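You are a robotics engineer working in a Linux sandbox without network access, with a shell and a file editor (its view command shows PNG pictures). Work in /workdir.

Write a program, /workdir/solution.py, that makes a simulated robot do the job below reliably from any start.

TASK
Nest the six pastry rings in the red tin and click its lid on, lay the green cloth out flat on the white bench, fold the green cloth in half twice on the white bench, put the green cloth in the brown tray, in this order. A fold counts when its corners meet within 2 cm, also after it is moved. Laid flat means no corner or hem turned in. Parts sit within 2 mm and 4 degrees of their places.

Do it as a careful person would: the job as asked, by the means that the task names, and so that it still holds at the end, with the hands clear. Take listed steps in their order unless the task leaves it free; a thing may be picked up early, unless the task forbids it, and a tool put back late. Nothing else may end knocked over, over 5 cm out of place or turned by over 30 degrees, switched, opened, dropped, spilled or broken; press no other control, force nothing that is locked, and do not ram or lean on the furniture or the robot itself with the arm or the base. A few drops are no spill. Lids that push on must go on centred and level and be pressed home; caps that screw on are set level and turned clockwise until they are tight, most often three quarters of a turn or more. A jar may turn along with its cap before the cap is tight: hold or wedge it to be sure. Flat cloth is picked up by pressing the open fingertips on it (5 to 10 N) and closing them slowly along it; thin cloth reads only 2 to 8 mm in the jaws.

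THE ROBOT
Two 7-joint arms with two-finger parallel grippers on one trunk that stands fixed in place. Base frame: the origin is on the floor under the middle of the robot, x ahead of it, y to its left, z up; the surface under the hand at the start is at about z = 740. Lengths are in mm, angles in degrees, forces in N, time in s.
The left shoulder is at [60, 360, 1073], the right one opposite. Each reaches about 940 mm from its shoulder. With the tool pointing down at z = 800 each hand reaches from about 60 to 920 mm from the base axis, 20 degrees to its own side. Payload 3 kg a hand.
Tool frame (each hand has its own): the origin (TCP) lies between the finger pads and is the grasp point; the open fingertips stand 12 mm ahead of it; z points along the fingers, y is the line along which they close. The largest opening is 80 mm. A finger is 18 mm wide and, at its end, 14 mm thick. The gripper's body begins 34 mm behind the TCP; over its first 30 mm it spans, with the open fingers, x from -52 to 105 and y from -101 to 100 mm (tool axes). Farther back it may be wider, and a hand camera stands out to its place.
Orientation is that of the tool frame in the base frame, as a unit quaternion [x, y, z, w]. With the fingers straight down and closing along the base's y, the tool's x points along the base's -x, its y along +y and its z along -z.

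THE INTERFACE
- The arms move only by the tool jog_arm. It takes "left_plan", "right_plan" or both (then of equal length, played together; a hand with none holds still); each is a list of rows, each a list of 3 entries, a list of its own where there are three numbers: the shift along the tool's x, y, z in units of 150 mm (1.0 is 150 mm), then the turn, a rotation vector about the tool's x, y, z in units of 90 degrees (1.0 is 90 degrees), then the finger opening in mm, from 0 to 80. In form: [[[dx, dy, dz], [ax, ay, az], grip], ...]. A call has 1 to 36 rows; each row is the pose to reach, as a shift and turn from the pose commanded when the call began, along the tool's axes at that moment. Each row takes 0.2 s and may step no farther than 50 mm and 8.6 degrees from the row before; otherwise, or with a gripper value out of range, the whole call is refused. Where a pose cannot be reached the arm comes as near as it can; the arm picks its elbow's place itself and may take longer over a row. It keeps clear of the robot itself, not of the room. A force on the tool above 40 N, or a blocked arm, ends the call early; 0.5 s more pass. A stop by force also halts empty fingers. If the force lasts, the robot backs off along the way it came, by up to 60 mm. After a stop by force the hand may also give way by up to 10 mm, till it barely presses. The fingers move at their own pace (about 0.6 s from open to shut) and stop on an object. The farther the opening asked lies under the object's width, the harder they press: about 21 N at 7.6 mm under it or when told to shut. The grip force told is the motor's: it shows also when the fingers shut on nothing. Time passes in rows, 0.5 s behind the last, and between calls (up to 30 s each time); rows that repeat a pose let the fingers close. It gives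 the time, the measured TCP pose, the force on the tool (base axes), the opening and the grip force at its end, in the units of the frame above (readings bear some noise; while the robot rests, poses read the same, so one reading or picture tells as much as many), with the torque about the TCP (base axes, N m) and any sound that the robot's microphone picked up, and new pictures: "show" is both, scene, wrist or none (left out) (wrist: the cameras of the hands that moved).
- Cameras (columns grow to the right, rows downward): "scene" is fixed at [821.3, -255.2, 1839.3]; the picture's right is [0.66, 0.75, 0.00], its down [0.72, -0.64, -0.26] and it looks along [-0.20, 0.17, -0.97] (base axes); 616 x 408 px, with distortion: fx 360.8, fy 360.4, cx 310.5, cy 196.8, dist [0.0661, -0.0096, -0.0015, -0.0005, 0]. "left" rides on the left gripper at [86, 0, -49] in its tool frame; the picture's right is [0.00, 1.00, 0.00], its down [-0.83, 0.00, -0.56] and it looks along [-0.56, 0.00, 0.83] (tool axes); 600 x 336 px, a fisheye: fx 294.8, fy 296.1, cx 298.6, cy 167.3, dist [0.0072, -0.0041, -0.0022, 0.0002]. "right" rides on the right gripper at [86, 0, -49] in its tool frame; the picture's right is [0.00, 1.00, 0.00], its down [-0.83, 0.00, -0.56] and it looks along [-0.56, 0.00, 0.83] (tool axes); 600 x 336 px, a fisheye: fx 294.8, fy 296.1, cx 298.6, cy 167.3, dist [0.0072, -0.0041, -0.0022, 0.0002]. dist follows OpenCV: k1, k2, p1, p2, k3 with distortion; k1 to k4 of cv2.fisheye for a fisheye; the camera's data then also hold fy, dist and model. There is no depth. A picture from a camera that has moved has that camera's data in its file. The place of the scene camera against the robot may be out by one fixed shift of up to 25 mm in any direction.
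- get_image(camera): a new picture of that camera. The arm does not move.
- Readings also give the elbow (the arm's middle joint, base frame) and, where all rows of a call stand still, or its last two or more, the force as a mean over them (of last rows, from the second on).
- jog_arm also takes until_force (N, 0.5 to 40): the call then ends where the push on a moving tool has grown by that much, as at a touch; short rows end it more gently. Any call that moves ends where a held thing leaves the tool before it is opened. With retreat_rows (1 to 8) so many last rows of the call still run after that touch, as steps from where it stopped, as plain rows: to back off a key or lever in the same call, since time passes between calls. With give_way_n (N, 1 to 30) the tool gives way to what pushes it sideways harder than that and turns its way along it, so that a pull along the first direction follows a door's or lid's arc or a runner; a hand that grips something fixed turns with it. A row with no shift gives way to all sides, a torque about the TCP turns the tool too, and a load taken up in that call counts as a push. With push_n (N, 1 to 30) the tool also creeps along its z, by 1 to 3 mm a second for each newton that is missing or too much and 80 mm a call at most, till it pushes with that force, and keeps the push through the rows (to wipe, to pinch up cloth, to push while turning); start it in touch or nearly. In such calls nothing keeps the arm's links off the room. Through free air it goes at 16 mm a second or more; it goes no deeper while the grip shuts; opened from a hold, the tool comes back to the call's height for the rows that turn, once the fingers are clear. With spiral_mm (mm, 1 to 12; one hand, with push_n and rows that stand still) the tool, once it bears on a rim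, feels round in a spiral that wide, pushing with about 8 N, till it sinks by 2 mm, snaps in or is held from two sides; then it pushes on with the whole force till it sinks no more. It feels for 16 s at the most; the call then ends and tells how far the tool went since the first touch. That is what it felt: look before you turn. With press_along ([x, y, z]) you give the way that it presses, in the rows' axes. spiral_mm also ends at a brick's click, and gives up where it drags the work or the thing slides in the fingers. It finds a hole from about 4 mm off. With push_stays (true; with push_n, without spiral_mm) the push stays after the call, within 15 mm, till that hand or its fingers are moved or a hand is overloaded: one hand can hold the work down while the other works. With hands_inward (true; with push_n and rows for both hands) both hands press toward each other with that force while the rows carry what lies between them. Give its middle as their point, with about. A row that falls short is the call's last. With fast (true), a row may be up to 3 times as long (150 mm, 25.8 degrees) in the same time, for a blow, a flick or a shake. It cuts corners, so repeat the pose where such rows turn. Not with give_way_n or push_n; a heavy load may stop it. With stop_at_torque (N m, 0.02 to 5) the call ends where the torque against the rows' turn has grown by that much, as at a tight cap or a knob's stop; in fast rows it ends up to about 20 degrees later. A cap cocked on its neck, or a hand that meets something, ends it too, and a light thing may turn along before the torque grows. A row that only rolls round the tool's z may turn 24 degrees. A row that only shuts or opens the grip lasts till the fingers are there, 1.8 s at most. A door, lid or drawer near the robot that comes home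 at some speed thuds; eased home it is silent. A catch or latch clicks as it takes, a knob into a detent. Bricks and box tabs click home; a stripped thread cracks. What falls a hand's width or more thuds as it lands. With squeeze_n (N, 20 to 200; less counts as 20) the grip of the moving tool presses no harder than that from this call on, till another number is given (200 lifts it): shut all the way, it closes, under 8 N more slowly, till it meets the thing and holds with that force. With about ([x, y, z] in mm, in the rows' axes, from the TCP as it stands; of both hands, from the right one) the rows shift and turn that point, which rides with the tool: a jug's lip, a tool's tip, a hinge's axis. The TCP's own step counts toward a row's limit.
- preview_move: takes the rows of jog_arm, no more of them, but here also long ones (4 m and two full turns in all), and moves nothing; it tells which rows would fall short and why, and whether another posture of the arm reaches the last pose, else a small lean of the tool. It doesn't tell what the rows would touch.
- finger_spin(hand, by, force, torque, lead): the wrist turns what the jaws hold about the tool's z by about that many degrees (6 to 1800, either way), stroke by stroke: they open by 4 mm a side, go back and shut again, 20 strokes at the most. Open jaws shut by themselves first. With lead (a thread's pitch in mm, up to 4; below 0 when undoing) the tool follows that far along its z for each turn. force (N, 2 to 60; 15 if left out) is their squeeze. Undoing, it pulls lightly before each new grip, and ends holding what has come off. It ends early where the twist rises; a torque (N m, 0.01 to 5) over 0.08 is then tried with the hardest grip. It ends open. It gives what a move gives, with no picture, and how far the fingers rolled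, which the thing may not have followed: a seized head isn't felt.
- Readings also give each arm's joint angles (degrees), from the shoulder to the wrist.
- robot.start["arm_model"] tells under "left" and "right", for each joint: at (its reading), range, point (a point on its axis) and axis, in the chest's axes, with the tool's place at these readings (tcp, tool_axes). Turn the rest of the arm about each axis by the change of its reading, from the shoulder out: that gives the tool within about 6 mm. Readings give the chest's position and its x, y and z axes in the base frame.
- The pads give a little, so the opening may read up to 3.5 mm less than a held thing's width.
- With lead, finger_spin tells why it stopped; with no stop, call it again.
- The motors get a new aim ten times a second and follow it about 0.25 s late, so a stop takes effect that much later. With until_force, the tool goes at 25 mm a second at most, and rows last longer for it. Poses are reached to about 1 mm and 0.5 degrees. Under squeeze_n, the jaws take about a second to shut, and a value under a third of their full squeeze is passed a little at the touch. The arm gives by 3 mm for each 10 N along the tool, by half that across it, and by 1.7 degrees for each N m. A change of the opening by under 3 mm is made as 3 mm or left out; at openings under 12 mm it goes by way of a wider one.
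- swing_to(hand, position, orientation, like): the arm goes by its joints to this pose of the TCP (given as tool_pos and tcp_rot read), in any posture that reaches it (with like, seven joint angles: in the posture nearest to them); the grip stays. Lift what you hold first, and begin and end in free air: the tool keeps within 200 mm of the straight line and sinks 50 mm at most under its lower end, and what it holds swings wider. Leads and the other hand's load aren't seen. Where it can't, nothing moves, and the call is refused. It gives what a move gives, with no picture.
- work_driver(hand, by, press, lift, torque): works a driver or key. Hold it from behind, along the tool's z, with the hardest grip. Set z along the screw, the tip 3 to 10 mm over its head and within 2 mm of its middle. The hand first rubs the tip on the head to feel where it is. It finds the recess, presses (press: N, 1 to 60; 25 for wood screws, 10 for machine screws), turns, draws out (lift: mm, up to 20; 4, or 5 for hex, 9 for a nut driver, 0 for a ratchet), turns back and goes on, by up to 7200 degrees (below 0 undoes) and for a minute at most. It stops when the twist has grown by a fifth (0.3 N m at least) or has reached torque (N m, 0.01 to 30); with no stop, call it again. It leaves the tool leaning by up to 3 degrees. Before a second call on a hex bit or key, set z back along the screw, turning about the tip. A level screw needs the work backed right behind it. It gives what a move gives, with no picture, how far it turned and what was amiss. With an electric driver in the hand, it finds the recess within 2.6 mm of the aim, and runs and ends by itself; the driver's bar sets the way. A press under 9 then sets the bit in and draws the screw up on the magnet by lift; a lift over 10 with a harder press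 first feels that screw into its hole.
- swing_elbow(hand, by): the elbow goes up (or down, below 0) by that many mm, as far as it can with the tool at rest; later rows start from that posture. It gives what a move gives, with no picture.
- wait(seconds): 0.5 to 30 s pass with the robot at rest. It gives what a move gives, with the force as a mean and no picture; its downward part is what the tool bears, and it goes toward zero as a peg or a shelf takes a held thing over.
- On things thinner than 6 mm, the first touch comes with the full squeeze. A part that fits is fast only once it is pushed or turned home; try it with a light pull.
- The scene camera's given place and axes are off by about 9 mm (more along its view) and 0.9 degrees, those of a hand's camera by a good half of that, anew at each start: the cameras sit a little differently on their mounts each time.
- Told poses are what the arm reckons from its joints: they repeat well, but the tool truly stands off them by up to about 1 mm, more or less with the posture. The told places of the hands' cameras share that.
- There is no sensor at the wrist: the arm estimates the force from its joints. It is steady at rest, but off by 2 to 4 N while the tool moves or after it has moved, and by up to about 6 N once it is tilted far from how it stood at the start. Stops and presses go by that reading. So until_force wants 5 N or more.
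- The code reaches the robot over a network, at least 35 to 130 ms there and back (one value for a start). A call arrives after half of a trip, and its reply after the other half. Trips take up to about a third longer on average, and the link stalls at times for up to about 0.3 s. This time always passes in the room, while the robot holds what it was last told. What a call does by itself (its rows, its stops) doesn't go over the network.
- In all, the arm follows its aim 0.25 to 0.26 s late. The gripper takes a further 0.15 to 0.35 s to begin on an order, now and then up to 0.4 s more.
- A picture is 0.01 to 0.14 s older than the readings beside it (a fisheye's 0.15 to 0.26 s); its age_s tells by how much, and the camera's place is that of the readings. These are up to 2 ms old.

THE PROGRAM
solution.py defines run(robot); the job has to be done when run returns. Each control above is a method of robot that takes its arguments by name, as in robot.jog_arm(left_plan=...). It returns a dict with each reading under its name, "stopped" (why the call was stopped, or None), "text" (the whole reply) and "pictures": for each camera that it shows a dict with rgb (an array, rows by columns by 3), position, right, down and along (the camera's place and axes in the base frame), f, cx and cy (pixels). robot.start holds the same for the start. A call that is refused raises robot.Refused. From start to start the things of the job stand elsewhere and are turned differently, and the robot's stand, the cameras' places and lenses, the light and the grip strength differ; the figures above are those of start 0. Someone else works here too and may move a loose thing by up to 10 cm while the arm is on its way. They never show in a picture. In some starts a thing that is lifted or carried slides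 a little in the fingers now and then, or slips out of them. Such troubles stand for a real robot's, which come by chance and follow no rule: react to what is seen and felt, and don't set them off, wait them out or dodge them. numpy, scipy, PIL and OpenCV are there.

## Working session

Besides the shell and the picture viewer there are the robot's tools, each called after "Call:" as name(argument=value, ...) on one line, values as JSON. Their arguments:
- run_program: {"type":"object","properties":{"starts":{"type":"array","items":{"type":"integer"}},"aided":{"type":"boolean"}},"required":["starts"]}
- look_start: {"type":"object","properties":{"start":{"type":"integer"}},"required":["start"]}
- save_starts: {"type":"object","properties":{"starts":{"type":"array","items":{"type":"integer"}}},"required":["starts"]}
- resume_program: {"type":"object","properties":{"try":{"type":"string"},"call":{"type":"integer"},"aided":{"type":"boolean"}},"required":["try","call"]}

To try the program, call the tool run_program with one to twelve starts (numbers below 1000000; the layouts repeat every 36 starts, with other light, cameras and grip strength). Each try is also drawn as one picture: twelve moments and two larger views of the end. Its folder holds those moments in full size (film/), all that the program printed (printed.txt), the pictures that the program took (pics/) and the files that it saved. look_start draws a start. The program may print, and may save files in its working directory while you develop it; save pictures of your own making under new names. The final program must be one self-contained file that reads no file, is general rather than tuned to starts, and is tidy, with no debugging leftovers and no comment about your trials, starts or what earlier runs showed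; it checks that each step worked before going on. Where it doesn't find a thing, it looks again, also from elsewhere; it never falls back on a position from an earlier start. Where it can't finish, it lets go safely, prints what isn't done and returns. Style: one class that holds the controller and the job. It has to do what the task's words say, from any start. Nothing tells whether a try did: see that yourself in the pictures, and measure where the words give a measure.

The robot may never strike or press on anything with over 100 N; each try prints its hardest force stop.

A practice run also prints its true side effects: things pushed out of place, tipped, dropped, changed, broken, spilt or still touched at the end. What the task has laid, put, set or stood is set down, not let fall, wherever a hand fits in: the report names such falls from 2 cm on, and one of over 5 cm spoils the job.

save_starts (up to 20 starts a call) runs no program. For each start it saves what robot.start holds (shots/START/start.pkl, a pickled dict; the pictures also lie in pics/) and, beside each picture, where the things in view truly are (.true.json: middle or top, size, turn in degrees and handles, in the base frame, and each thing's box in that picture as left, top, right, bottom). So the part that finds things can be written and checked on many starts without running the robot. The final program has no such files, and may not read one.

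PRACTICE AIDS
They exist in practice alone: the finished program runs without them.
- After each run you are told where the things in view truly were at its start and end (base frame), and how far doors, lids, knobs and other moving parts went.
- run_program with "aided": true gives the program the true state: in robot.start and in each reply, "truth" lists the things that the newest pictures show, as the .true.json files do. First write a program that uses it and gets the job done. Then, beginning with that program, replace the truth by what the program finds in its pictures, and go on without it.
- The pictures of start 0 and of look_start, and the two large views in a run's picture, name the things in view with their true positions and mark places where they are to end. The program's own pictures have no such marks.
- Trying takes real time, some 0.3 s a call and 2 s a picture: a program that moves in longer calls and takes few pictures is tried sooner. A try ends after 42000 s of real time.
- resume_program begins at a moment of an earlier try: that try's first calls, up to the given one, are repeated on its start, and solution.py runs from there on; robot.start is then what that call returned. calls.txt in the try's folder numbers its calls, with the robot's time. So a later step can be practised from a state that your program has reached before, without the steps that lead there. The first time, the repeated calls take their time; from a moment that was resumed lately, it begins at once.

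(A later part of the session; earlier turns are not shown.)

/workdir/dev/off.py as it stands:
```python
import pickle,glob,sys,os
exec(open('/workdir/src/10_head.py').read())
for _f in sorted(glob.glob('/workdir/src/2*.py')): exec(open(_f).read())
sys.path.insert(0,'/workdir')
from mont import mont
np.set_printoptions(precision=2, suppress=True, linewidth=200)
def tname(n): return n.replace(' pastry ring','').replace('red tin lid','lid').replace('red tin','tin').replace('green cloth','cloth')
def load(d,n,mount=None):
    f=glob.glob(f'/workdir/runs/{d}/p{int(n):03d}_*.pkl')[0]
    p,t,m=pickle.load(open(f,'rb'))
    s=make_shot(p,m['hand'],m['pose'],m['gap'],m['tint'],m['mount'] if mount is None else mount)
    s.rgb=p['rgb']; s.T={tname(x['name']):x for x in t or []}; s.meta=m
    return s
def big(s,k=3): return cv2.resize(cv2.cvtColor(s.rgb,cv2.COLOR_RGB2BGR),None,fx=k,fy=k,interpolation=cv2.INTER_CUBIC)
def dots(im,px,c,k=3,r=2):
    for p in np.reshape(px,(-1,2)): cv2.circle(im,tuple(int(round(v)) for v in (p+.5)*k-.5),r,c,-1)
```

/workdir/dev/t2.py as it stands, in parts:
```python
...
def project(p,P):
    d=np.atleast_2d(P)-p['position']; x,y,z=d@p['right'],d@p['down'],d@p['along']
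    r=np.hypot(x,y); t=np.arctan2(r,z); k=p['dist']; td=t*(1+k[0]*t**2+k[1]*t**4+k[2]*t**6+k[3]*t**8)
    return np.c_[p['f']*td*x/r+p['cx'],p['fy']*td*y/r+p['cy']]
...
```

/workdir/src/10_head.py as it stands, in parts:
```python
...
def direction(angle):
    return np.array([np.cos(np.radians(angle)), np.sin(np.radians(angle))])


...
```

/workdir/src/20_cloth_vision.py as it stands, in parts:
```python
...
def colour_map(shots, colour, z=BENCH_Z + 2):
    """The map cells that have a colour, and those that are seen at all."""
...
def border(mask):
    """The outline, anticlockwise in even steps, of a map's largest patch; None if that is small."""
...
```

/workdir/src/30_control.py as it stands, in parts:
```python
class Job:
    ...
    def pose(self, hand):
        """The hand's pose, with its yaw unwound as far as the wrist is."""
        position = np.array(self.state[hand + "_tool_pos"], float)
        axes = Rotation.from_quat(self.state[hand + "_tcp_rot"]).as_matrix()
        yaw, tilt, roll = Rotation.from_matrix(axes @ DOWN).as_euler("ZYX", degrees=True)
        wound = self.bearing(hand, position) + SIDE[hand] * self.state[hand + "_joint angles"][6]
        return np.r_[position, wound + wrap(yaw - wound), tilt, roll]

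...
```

```bash
cd /workdir && cat > dev/crease.py <<'EOF'
exec(open('/workdir/dev/off.py').read())
def measure(s,onward,zc=747):
    lat=direction(s.pose[3]); out=[]
    for z,sg in ((743,1),(zc,-1)):
        pts=border(colour_map([s],'cloth',z)[0]); r=np.c_[(pts-s.pose[:2])@onward,(pts-s.pose[:2])@lat]
        k=(sg*r[:,0]>45)&(r[:,1]>-5)&(r[:,1]<35); out.append(np.median(r[k,0]) if k.any() else np.nan)
    return out
if __name__=='__main__':
  for d,ns,res in (('103_start3',(68,70),'l17 t-5 T5'),('103_start38',(80,82),'l4 t1 T0'),('103_start44',(86,88),'l6 t7 T2'),('103_start52',(76,78),'l-8 t-9 T7'),('103_start68',(82,84),'l-16 t-14 T3'),('106_start27',(23,25),'l17 t16 T-5')):
    o=[]
    for n in ns:
        s=load(d,n); on=direction(s.pose[3]-90); a,c=measure(s,on); tr=np.sort((np.array(s.T['cloth']['own_corners'])[:,:2]-s.pose[:2])@on)[-1]; o.append(f"hem {a:.0f} (true {tr:.0f}) crease {c:.0f} b {a-c:.0f} gap {s.meta['gap']}")
    print(d,' | '.join(o),res)
  for d,res in (('104_start27',(3,19)),('105_start27',(4,22)),('106_start27',(-11,-2))):
    for ns,r,sg in (((10,13),res[0],90),((11,14),res[1],-90)):
        o=[]
        for n in ns:
            s=load(d,n); a,c=measure(s,direction(s.pose[3]+sg)); o.append(f"hem {a:.0f} crease {c:.0f} b {a-c:.0f} h {s.pose[2]-752:.0f}")
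        print(d,s.hand,' | '.join(o),r)
EOF
python3 dev/crease.py
```

```text
103_start3 hem 114 (true 113) crease -80 b 194 gap 4.0 | hem 89 (true 87) crease -99 b 187 gap 4.0 l17 t-5 T5
103_start38 hem 124 (true 130) crease -63 b 186 gap 3.8 | hem 83 (true 91) crease -84 b 167 gap 3.8 l4 t1 T0
103_start44 hem 114 (true 112) crease -80 b 194 gap 4.1 | hem 87 (true 84) crease -95 b 182 gap 4.1 l6 t7 T2
103_start52 hem 122 (true 117) crease -71 b 193 gap 2.5 | hem 81 (true 76) crease -99 b 181 gap 2.5 l-8 t-9 T7
103_start68 hem 109 (true 115) crease -68 b 177 gap 4.5 | hem 86 (true 91) crease -89 b 175 gap 4.5 l-16 t-14 T3
106_start27 hem 121 (true 118) crease -82 b 203 gap 7.9 | hem 88 (true 85) crease -113 b 201 gap 7.9 l17 t16 T-5
104_start27 left hem 122 crease -127 b 248 h 62 | hem 90 crease -145 b 235 h 24 3
104_start27 right hem 112 crease -134 b 246 h 62 | hem 82 crease -172 b 254 h 24 19
105_start27 left hem 133 crease -116 b 249 h 63 | hem 96 crease -128 b 224 h 24 4
105_start27 right hem 124 crease -109 b 233 h 62 | hem 92 crease -147 b 239 h 24 22
106_start27 left hem 138 crease -117 b 255 h 59 | hem 103 crease -163 b 266 h 24 -11
106_start27 right hem 141 crease -116 b 257 h 58 | hem 106 crease -151 b 257 h 24 -2
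```

```bash
cd /workdir && for s in 3 38 44 52 68; do grep -A9 "MARK fold2 \[" runs/103_start$s/log.txt | grep "MARK" | cut -c1-120; grep -B3 "lies_folded 2" runs/103_start$s/log.txt | cut -c1-150 | grep -v "mid"; done; python3 - <<'EOF'
exec(open('/workdir/dev/off.py').read())
ims=[]
for d,n in (('103_start3',70),('103_start38',82),('103_start44',88),('103_start52',78),('103_start68',84),('106_start27',25),('106_start27',28),('106_start27',36)):
    s=load(d,n); o=np.array(s.T['cloth']['own_corners']); on=direction(s.pose[3]-90); lat=direction(s.pose[3])
    L=o[np.argsort(-o[:,:2]@on)[:2]]; L=L[np.argmin(L[:,:2]@lat)]
    u,z=np.meshgrid(np.arange(-20,220,.33),np.arange(60,-12,-.33)); P=np.dstack([L[:2]-u[...,None]*on,z+740])
    im=cv2.remap(np.ascontiguousarray(s.rgb[...,::-1]),project(s,P).astype(np.float32),None,cv2.INTER_CUBIC); im=cv2.convertScaleAbs(im,alpha=1.6)
    for k in range(0,220,20): cv2.line(im,(int((k+20)/.33),182),(int((k+20)/.33),195),(0,0,255),1)
    ims.append(im)
cv2.imwrite('/workdir/view/a.png',np.vstack([np.hstack(ims[i:i+2]) for i in (0,2,4,6)]))
EOF
```

```text
[647s p74] MARK fold2 [[5,4,5],[-5,4,9],[17,12,13],[0,0,1]] at [406. 190.] nn 16 all 24 top 17
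[661s p76] MARK fold2 iron3 [[4,3,5],[-5,4,10],[17,11,14],[0,0,1]] at [411. 191.] nn 18 all 24 top 19
[670s p78] MARK fold2 pat [[5,4,5],[-5,4,10],[16,11,13],[0,0,1]] at [411. 191.] nn 15 all 23 top 19
[688s p82] cloth_outline area 46 (416,-53 a94 b5) (590,-49 a88 b3) (589,205 a85 b3) (405,196 a102 b2)
      own [[416,195,745],[406,195,750],[427,202,753],[411,191,741]] nn 15 all 23 open 0.27 top 759
[721s p86] MARK fold2 [[4,8,12],[0,0,-1],[0,0,1],[1,2,2]] at [440. 115.] nn 12 all 16 top 15
[736s p88] MARK fold2 iron3 [[5,9,13],[0,0,1],[0,0,3],[1,3,3]] at [444. 116.] nn 12 all 16 top 15
[745s p90] MARK fold2 pat [[6,9,13],[0,0,1],[0,1,3],[2,3,3]] at [444. 116.] nn 12 all 16 top 15
[761s p94] cloth_outline area 45 (456,-121 a87 b6) (636,-120 a85 b4) (620,136 a90 b3) (447,126 a97 b4)
      own [[450,125,753],[444,116,741],[444,117,743],[446,119,743]] nn 12 all 16 open 0.26 top 755
[990s p92] MARK fold2 [[7,2,11],[2,-5,10],[0,0,1],[6,-15,26]] at [383. 187.] nn 19 all 30 top 26
[1005s p94] MARK fold2 iron3 [[7,3,9],[2,-3,9],[0,0,1],[2,-12,20]] at [375. 182.] nn 14 all 23 top 20
[1015s p96] MARK fold2 pat [[7,3,9],[2,-3,8],[0,0,1],[4,-11,17]] at [375. 182.] nn 12 all 20 top 20
[1032s p100] cloth_outline area 43 (386,-56 a99 b5) (562,-53 a82 b4) (547,196 a88 b4) (380,184 a86 b5)
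      own [[382,185,749],[377,179,748],[375,182,741],[379,171,757]] nn 12 all 20 open 0.25 top 760
[703s p82] MARK fold2 [[1,9,7],[9,16,5],[16,12,4],[0,0,1]] at [435. 172.] nn 11 all 20 top 21
[717s p84] MARK fold2 iron3 [[1,9,7],[9,15,5],[16,12,4],[0,0,1]] at [435. 172.] nn 11 all 20 top 21
[735s p89] cloth_outline area 45 (438,-60 a85 b4) (616,-60 a87 b4) (609,194 a83 b6) (434,186 a97 b4)
      own [[436,181,747],[444,187,745],[451,184,744],[435,172,741]] nn 11 all 20 open 0.25 top 761
[785s p88] MARK fold2 [[3,2,2],[-14,1,2],[-16,-13,8],[0,0,1]] at [430. 175.] nn 15 all 25 top 22
[800s p90] MARK fold2 iron3 [[15,0,2],[0,0,1],[-2,-14,7],[13,-2,1]] at [421. 177.] nn 15 all 23 top 23
[818s p95] cloth_outline area 44 (423,-66 a90 b4) (603,-70 a92 b4) (600,180 a88 b4) (418,173 a93 b4)
      own [[436,177,742],[421,177,741],[419,163,747],[434,175,741]] nn 15 all 23 open 0.26 top 763
```

View /workdir/view/a.png

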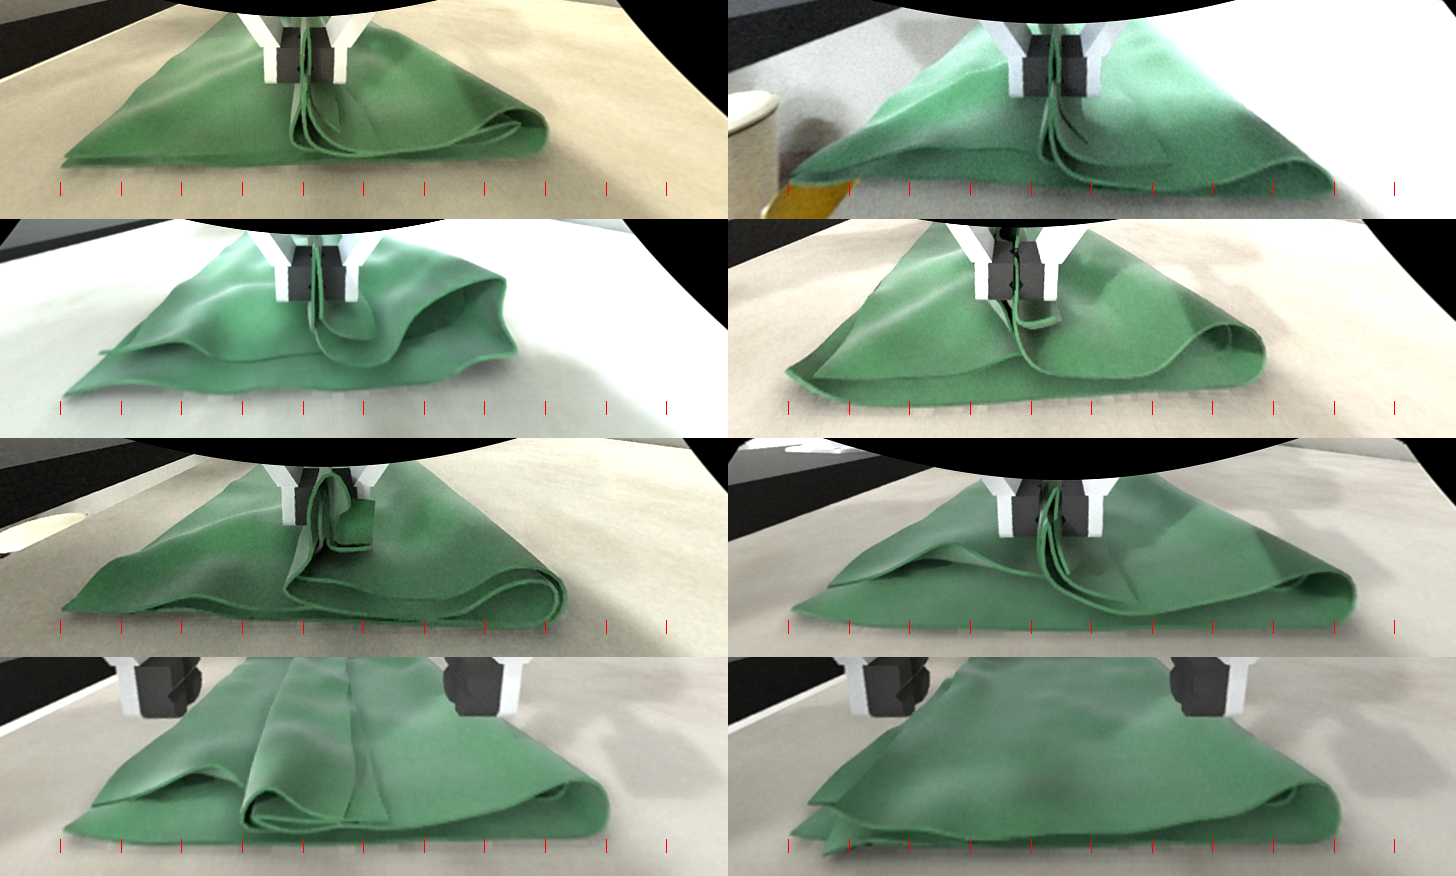

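```bash
cd /workdir; ls; wc -l src/*.py dev/*.py; cat build.sh; cat dev/g5.py dev/h0.py
```

```text
__pycache__
build.sh
cv.py
dev
dump.py
fl.py
fv.py
mb.py
mc.py
mm.py
mont.py
mv.py
mz.py
mz2.py
pics
pk.py
runs
shots
sl.py
solution.py
src
start0
tl.sh
view
   456 src/10_head.py
   282 src/20_cloth_vision.py
   186 src/30_control.py
   437 src/40_rings.py
    90 src/50_room.py
   395 src/60_cloth.py
   155 src/70_fold.py
    30 src/80_job.py
     4 src/90_run.py
    61 dev/base.py
    17 dev/bite.py
    22 dev/c1.py
    24 dev/c2.py
    61 dev/c3.py
     8 dev/c4.py
    19 dev/c5.py
     6 dev/c6.py
    12 dev/c7.py
   107 dev/cd.py
    33 dev/chain.py
    14 dev/cl.py
    19 dev/crease.py
    45 dev/dev.py
    23 dev/e1.py
    28 dev/e2.py
    13 dev/e3.py
    10 dev/e4.py
     8 dev/ed.py
    45 dev/f1.py
    59 dev/g0.py
     5 dev/g1.py
    30 dev/g2.py
    33 dev/g3.py
    32 dev/g4.py
     2 dev/g5.py
    51 dev/h0.py
    16 dev/h1.py
    17 dev/h2.py
    29 dev/kin.py
    31 dev/mock.py
    16 dev/off.py
    15 dev/p1.py
    28 dev/p2.py
     2 dev/r4.py
    16 dev/s1.py
    12 dev/t1.py
    25 dev/t10.py
    15 dev/t11.py
    26 dev/t12.py
    29 dev/t2.py
    39 dev/t3.py
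    22 dev/t4.py
    16 dev/t5.py
    25 dev/t6.py
    20 dev/t7.py
    11 dev/t8.py
    23 dev/t9.py
    33 dev/y0.py
    24 dev/y1.py
     8 dev/y2.py
     8 dev/y3.py
    17 dev/y4.py
    50 dev/z0.py
     9 dev/z1.py
    10 dev/z2.py
    20 dev/z3.py
    27 dev/z4.py
  3461 total
#!/bin/bash
cd /workdir
if [ -n "$1" ]; then cat src/[1-8]*.py dev/dev.py "$@" > solution.py; else cat src/*.py > solution.py; fi
python3 -m py_compile solution.py && date
def run(robot):
    s=Dev(robot); s.limit=1300; guarded(s,lambda:whole(s))
def corner_views(s,tag,hand,tip,yaw0,views):
    s.park(OTHER[hand]); s.grip[hand]=80.; ns=[]
    for dy,tilt,z,d in views:
        yaw=yaw0+dy; m=s.bearing(hand,tip)-SIDE[hand]*45; yaw=m+wrap(yaw-m)
        p=pose_at(tip,z,yaw,tilt); p[:2]-=(tool_axes(p)@CAMERA)[:2]+d*direction(yaw)
        if s.slack(hand,p)<5: ns.append(0); continue
        ns.append(s.look_from(hand,p,z=808).n)
    s.go(hand,s.lean(hand,raised(s.pose(hand),860)))
    s.log('VIEWS',tag,hand,ns,tip,round(yaw0))
def stack(s):
    o=oc(s); d=np.linalg.norm(o[:,None]-o,axis=2); r=o[np.argsort(o[:,2])]
    k=[[round(q[0]-r[0,0]),round(q[1]-r[0,1]),round(q[2]-BENCH_Z)] for q in o]
    return f"{k} at {r[0,:2].round()} nn {np.sort(d,axis=1)[:,1].max():.0f} all {d.max():.0f} top {s.T['cloth']['top_z']-BENCH_Z:.0f}".replace(', ',',')
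def I(v): return str(np.round(v).astype(int).tolist()).replace(' ','')
def named(s):
    """L,T near (base, top of fold 1); l,t far"""
    o=oc(s); k=s.names; top=s.T['cloth']['top_z']-BENCH_Z
    L,T,l,t=(o[k[n]] for n in 'LTlt'); Z=np.array([0,0,BENCH_Z])
    d=np.linalg.norm(o[:,None]-o,axis=2)
    if np.linalg.norm(L-l)>200: return f"L{I(L-Z)} T-L{I(T-L)} l{I(l-Z)} t-l{I(t-l)} nn {max(np.linalg.norm(T-L),np.linalg.norm(t-l)):.0f} top {top:.0f}"
    return f"L{I(L-Z)} T{I(T-L)} t{I(t-L)} l{I(l-L)} all {d.max():.0f} top {top:.0f}"
def name_corners(s):
    o=oc(s); k=lambda d:int(np.argmax(o[:,:2]@np.array(d)))
    s.names=dict(L=k([-1,1]),T=k([-1,-1]),l=k([1,1]),t=k([1,-1]))
def mark(s,*a):
    s.log('MARK',*a)
    if getattr(s,'loud',0): print(f"[{s.state['clock']:.0f}]",*a)
def after(name,f):
    g=getattr(Dev,name)
    def h(s,*a,**k):
        r=g(s,*a,**k)
        if s.T: f(s,a,r)
        return r
    setattr(Dev,name,h)
_fo=Dev.fold_over
def fold_over(s,points,n):
    if n==0: name_corners(s)
    f=s.plan_fold(points,n); s.log('plan',n,f and (f.tilts,round(f.line)))
    _fo(s,points,n); mark(s,f'fold{n+1}',named(s))
Dev.fold_over=fold_over
after('spread',lambda s,a,r:(s.scene(),mark(s,'flat',own(s))))
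after('iron',lambda s,a,r:len(a[0])==2 and s.log('  ironed',named(s)))
after('seen_corners',lambda s,a,r:s.log('  ends',r[LEFT],r[RIGHT],G(s),named(s)))
after('stow',lambda s,a,r:mark(s,'stowed',named(s)))
after('make_room',lambda s,a,r:s.log('MOUNT',[np.round(s.mount[h],2).tolist() for h in HANDS]))
_lf=lies_folded
def lies_folded(p,n):
    r=_lf(p,n); log('   lies_folded',n,r,rs(fit_rectangle(p,snap=0))); return r
def whole(s):
    s.do(); s.scene()
    if s.T: mark(s,'end',stack(s)); print('end',stack(s))
```

```bash
cd /workdir; cat src/70_fold.py src/80_job.py src/90_run.py
```

```text
    # ------------------------------------------------------------ folding and stowing the cloth

    def hem_poses(self, fold, tips, forward, inside=22.0):
        """Poses on the bench that close square to a hem, so far on from its corners and so far inside them."""
        return {hand: pose_at(tips[hand] + forward * fold.onward + inside * inward(fold.line, hand, 90),
                              PRESS_Z, fold.line - 90 - SIDE[hand] * 90, fold.tilts[hand]) for hand in HANDS}

    def plan_fold(self, points, number):
        """The corners that are taken for a fold, and those onto which they go; None if out of reach.

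        The first fold goes to the left.  Its hem is drawn nearer as the cloth is lifted, and its upper
        layer is set a little toward the robot, as that will take the shorter way round the second fold.
        """
        line, way = (90.0, -1) if number else (180.0, 1)
        taken, base = (side_corners(points, line, side) for side in (way, -way))
        onward = unit(sum(base[hand] - taken[hand] for hand in HANDS))
        line += wrap(heading(way * onward) + 90 - line)
        drawn = 0 if number else max(0, base[RIGHT][1] - HEM_Y + 0.8 * max(0, base[RIGHT][0] - 775))
        fold = SimpleNamespace(
            number=number, line=line, way=way, onward=onward, taken=taken, tilts=dict.fromkeys(HANDS, 0),
            base={hand: base[hand] - drawn * onward for hand in HANDS}, aside=(0 if number else 6) * direction(line))
        for hand in HANDS:
            for fold.tilts[hand] in (-8, 0, 8, 16, -16, 24, -24, 30):
                poses = [self.hem_poses(fold, *place)[hand] for place in ((taken, RIDGE), (fold.base, -50))]
                if self.is_free(poses[0][:2]) and min(self.slack(hand, pose) for pose in poses) > 3:
                    break
            else:
                return None
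        return fold

    def seen_corners(self, fold, shots, tips, way, reach):
        """Where pictures show the rear (1) or front (-1) corners; those on the first crease stand higher."""
        found = {}
        for hand, shot in shots.items():
            with suppress(Failed):
                found[hand] = corner_near(shot, tips[hand], inward(fold.line, hand, 90 - 45 * way), reach,
                                          BENCH_Z + (8 if fold.number and hand == RIGHT else 3)).square
        if not found:
            raise Failed("the corners of the cloth are not where they should be")
        shift = np.mean([found[hand] - tips[hand] for hand in found], axis=0)
        return {hand: found.get(hand, tips[hand] + shift) for hand in HANDS}

    def fold_over(self, points, number):
        """Pinches up a ridge along one hem, turns that half over like a page, and irons the hem open."""
        fold = self.plan_fold(points, number)
        if fold is None:
            raise Failed("the cloth is out of reach")
        shots = self.hover(self.hem_poses(fold, fold.taken, RIDGE), points, RIDGE_OPENING)
        taken, base = self.seen_corners(fold, shots, fold.taken, fold.way, 25), fold.base
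        self.pinch(self.hem_poses(fold, taken, RIDGE), dict.fromkeys(HANDS, fold.onward))
        held = {hand: self.pose(hand)[:2] for hand in HANDS}
        flap = np.mean([(held[hand] - taken[hand]) @ fold.onward for hand in HANDS]) + CURLS[number]

        def ends(short):
            """The hands' poses, as far apart as they are, when the hem would come so far short of its goal."""
            shift = sum(base[hand] - taken[hand] for hand in HANDS) / 2 + fold.aside
            places = {hand: held[hand] + shift for hand in HANDS}
            return {hand: self.hem_poses(fold, places, (base[hand] - places[hand]) @ fold.onward - flap - short, -1)[hand]
                    for hand in HANDS}

        for steps, reach in PAGE_TURNS[number]:
            self.check_hold(HANDS, self.move({hand: [shifted(ends(short)[hand], height * UP) for short, height in steps]
                                              for hand in HANDS}, speed=80, dwell=3))
            if reach:
                shots = {hand: self.shoot(hand) for hand in HANDS[:2 - number]}
                base = self.seen_corners(fold, shots, base, -fold.way, reach)
        self.fingers(HANDS, 15, 30, 40, 40)
        self.lift_hands(HANDS, 50)
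        for behind in (50, 5):
            self.iron(self.hem_poses(fold, base, -flap - behind, 26), fold.onward)
        self.cloth = sum(base.values()) / 2 - (BREADTH if number else LENGTH) / 4 * fold.onward

    def fold_cloth(self):
        """Spreads the cloth and folds it twice, anew if a fold turns out badly; gives its outline."""
        folds = 0
        while self.state["clock"] < PATIENCE + 200:
            try:
                points = self.see_cloth() if folds else self.spread()
                if folds and not lies_folded(points, folds):
                    folds = 0
                elif folds == 2:
                    return points
                else:
                    self.fold_over(points, folds)
                    folds += 1
            except Failed:
                if self.state["clock"] > PATIENCE:
                    raise
                self.put_down()
        raise Failed("the folds do not come out even")

    def scoop(self, tip, line):
        """With the right hand, pins the folded cloth near its closed corner and pushes the far crease up against the pin."""
        back, opening, pitches = direction(line + 90), 46.0, (4.0, 15.0)

        def pin(pose, gap):
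            return pose[:3] + tool_axes(pose) @ [0, max(gap, 4) / 2, TIP]

        def over(tip):
            return pose_at(tip + (SCOOP_PIN[0] - opening / 2) * back + SCOOP_PIN[1] * direction(line), PRESS_Z, line)

        self.grip[RIGHT] = opening
        shot = self.look_from(RIGHT, self.lean(RIGHT, raised(over(tip), 840)))
        tip = corner_near(shot, tip, inward(line, RIGHT, 135), 30, BENCH_Z + 8).tip
        self.touch_down({RIGHT: turned(over(tip), direction(line), pitches[0])})
        here, plan = self.pose(RIGHT), []
        gaps = [opening] * 3 + [*np.linspace(opening, 0, 13), 0.0, 0.0]
        for gap, before in zip(gaps, [opening] + gaps):
            pose = turned(here, direction(line), np.interp(gap, [6, opening], pitches[::-1]) - pitches[0])
            plan.append(self.rows(RIGHT, [shifted(pose, pin(here, opening) - pin(pose, before))])[0][:2] + [float(gap)])
        self.jog({RIGHT: plan}, push_n=10)
        self.grip[RIGHT] = 0.0
        self.check_hold([RIGHT], not self.state["stopped"])

    def draw_in(self, points):
        """Takes the folded cloth at its closed corner, where all layers hang together, and draws it over the tray's rim."""
        self.scoop(*far_right_corner(points))
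        start = self.pose(RIGHT)[:2]
        end = self.tray.middle + closed_corner(self.tray.axis)
        for steps in (((0.03, 70), (0.4, 70)), ((0.7, 66), (0.9, 40), (1.0, 15))):
            path = [self.lean(RIGHT, pose_at(start + share * (end - start), PRESS_Z + height, self.tray.axis))
                    for share, height in steps]
            self.check_hold([RIGHT], self.go(RIGHT, *path, speed=70))
        self.cloth = self.tray.middle

    def free_right_hand(self):
        self.fingers([RIGHT], 14, 26, 26)
        self.go(RIGHT, shifted(self.pose(RIGHT), np.r_[10 * direction(self.tray.axis - 90), 8]), speed=40)
        self.lift_hands([RIGHT])

    def stow(self, points):
        """Sets the tray corner to corner with the folded cloth and draws that into it."""
        for _ in range(5):
            middle, line = fit_rectangle(points).middle, far_right_corner(points)[1]
            if max(depth_in(self.tray.corners, xy) for xy in points) < 0:
                self.slide_tray(middle + 3.4 * closed_corner(line), line)
                points = self.see_cloth()
            with suppress(Failed):
                self.draw_in(points)
            self.free_right_hand()
            points = self.see_cloth(330, TRAY_FLOOR_Z + 5)
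            if not measures(fit_rectangle(points, snap=0), LENGTH / 2 - 9, BREADTH / 2, 30):
                break
            if min(depth_in(self.tray.corners, xy) for xy in points) > 3:
                return
        raise Failed("the cloth does not come to lie neatly in the tray")

    def cloth_to_tray(self):
        """Folds the cloth and puts it in the tray; begins again if it comes undone on the way."""
        for _ in range(2):
            with suppress(Failed):
                return self.stow(self.fold_cloth())
            self.slide_tray(*self.tray_home)
        return self.stow(self.fold_cloth())

    # ------------------------------------------------------------ the job

    def let_go(self):
        """Sets down whatever the hands hold."""
        for hand in HANDS:
            self.put_aside(hand)
        if self.work is not None:
            self.put_down()

    def do(self):
        """Does the job, puts the tray and the tin back, and prints what is not done."""
        steps = (("nesting the rings and closing the tin", self.fill_tin),
                 ("making room for the cloth", self.make_room),
                 ("folding the cloth and putting it in the tray", self.cloth_to_tray),
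                 ("putting the tray back", lambda: self.slide_tray(*self.tray_home)),
                 ("putting the tin back", lambda: self.slide_tin(self.tin_home)))
        for name, step in steps:
            try:
                step()
            except Failed as failure:
                print(f"Not done: {name}, because {failure}.")
                with suppress(Failed):
                    self.let_go()
                if self.tray_home is None:
                    print("Not done: folding the cloth and putting it in the tray.")
                    break
        for hand in HANDS:
            with suppress(Failed):
                self.park(hand)


def run(robot):
    Job(robot).do()
```

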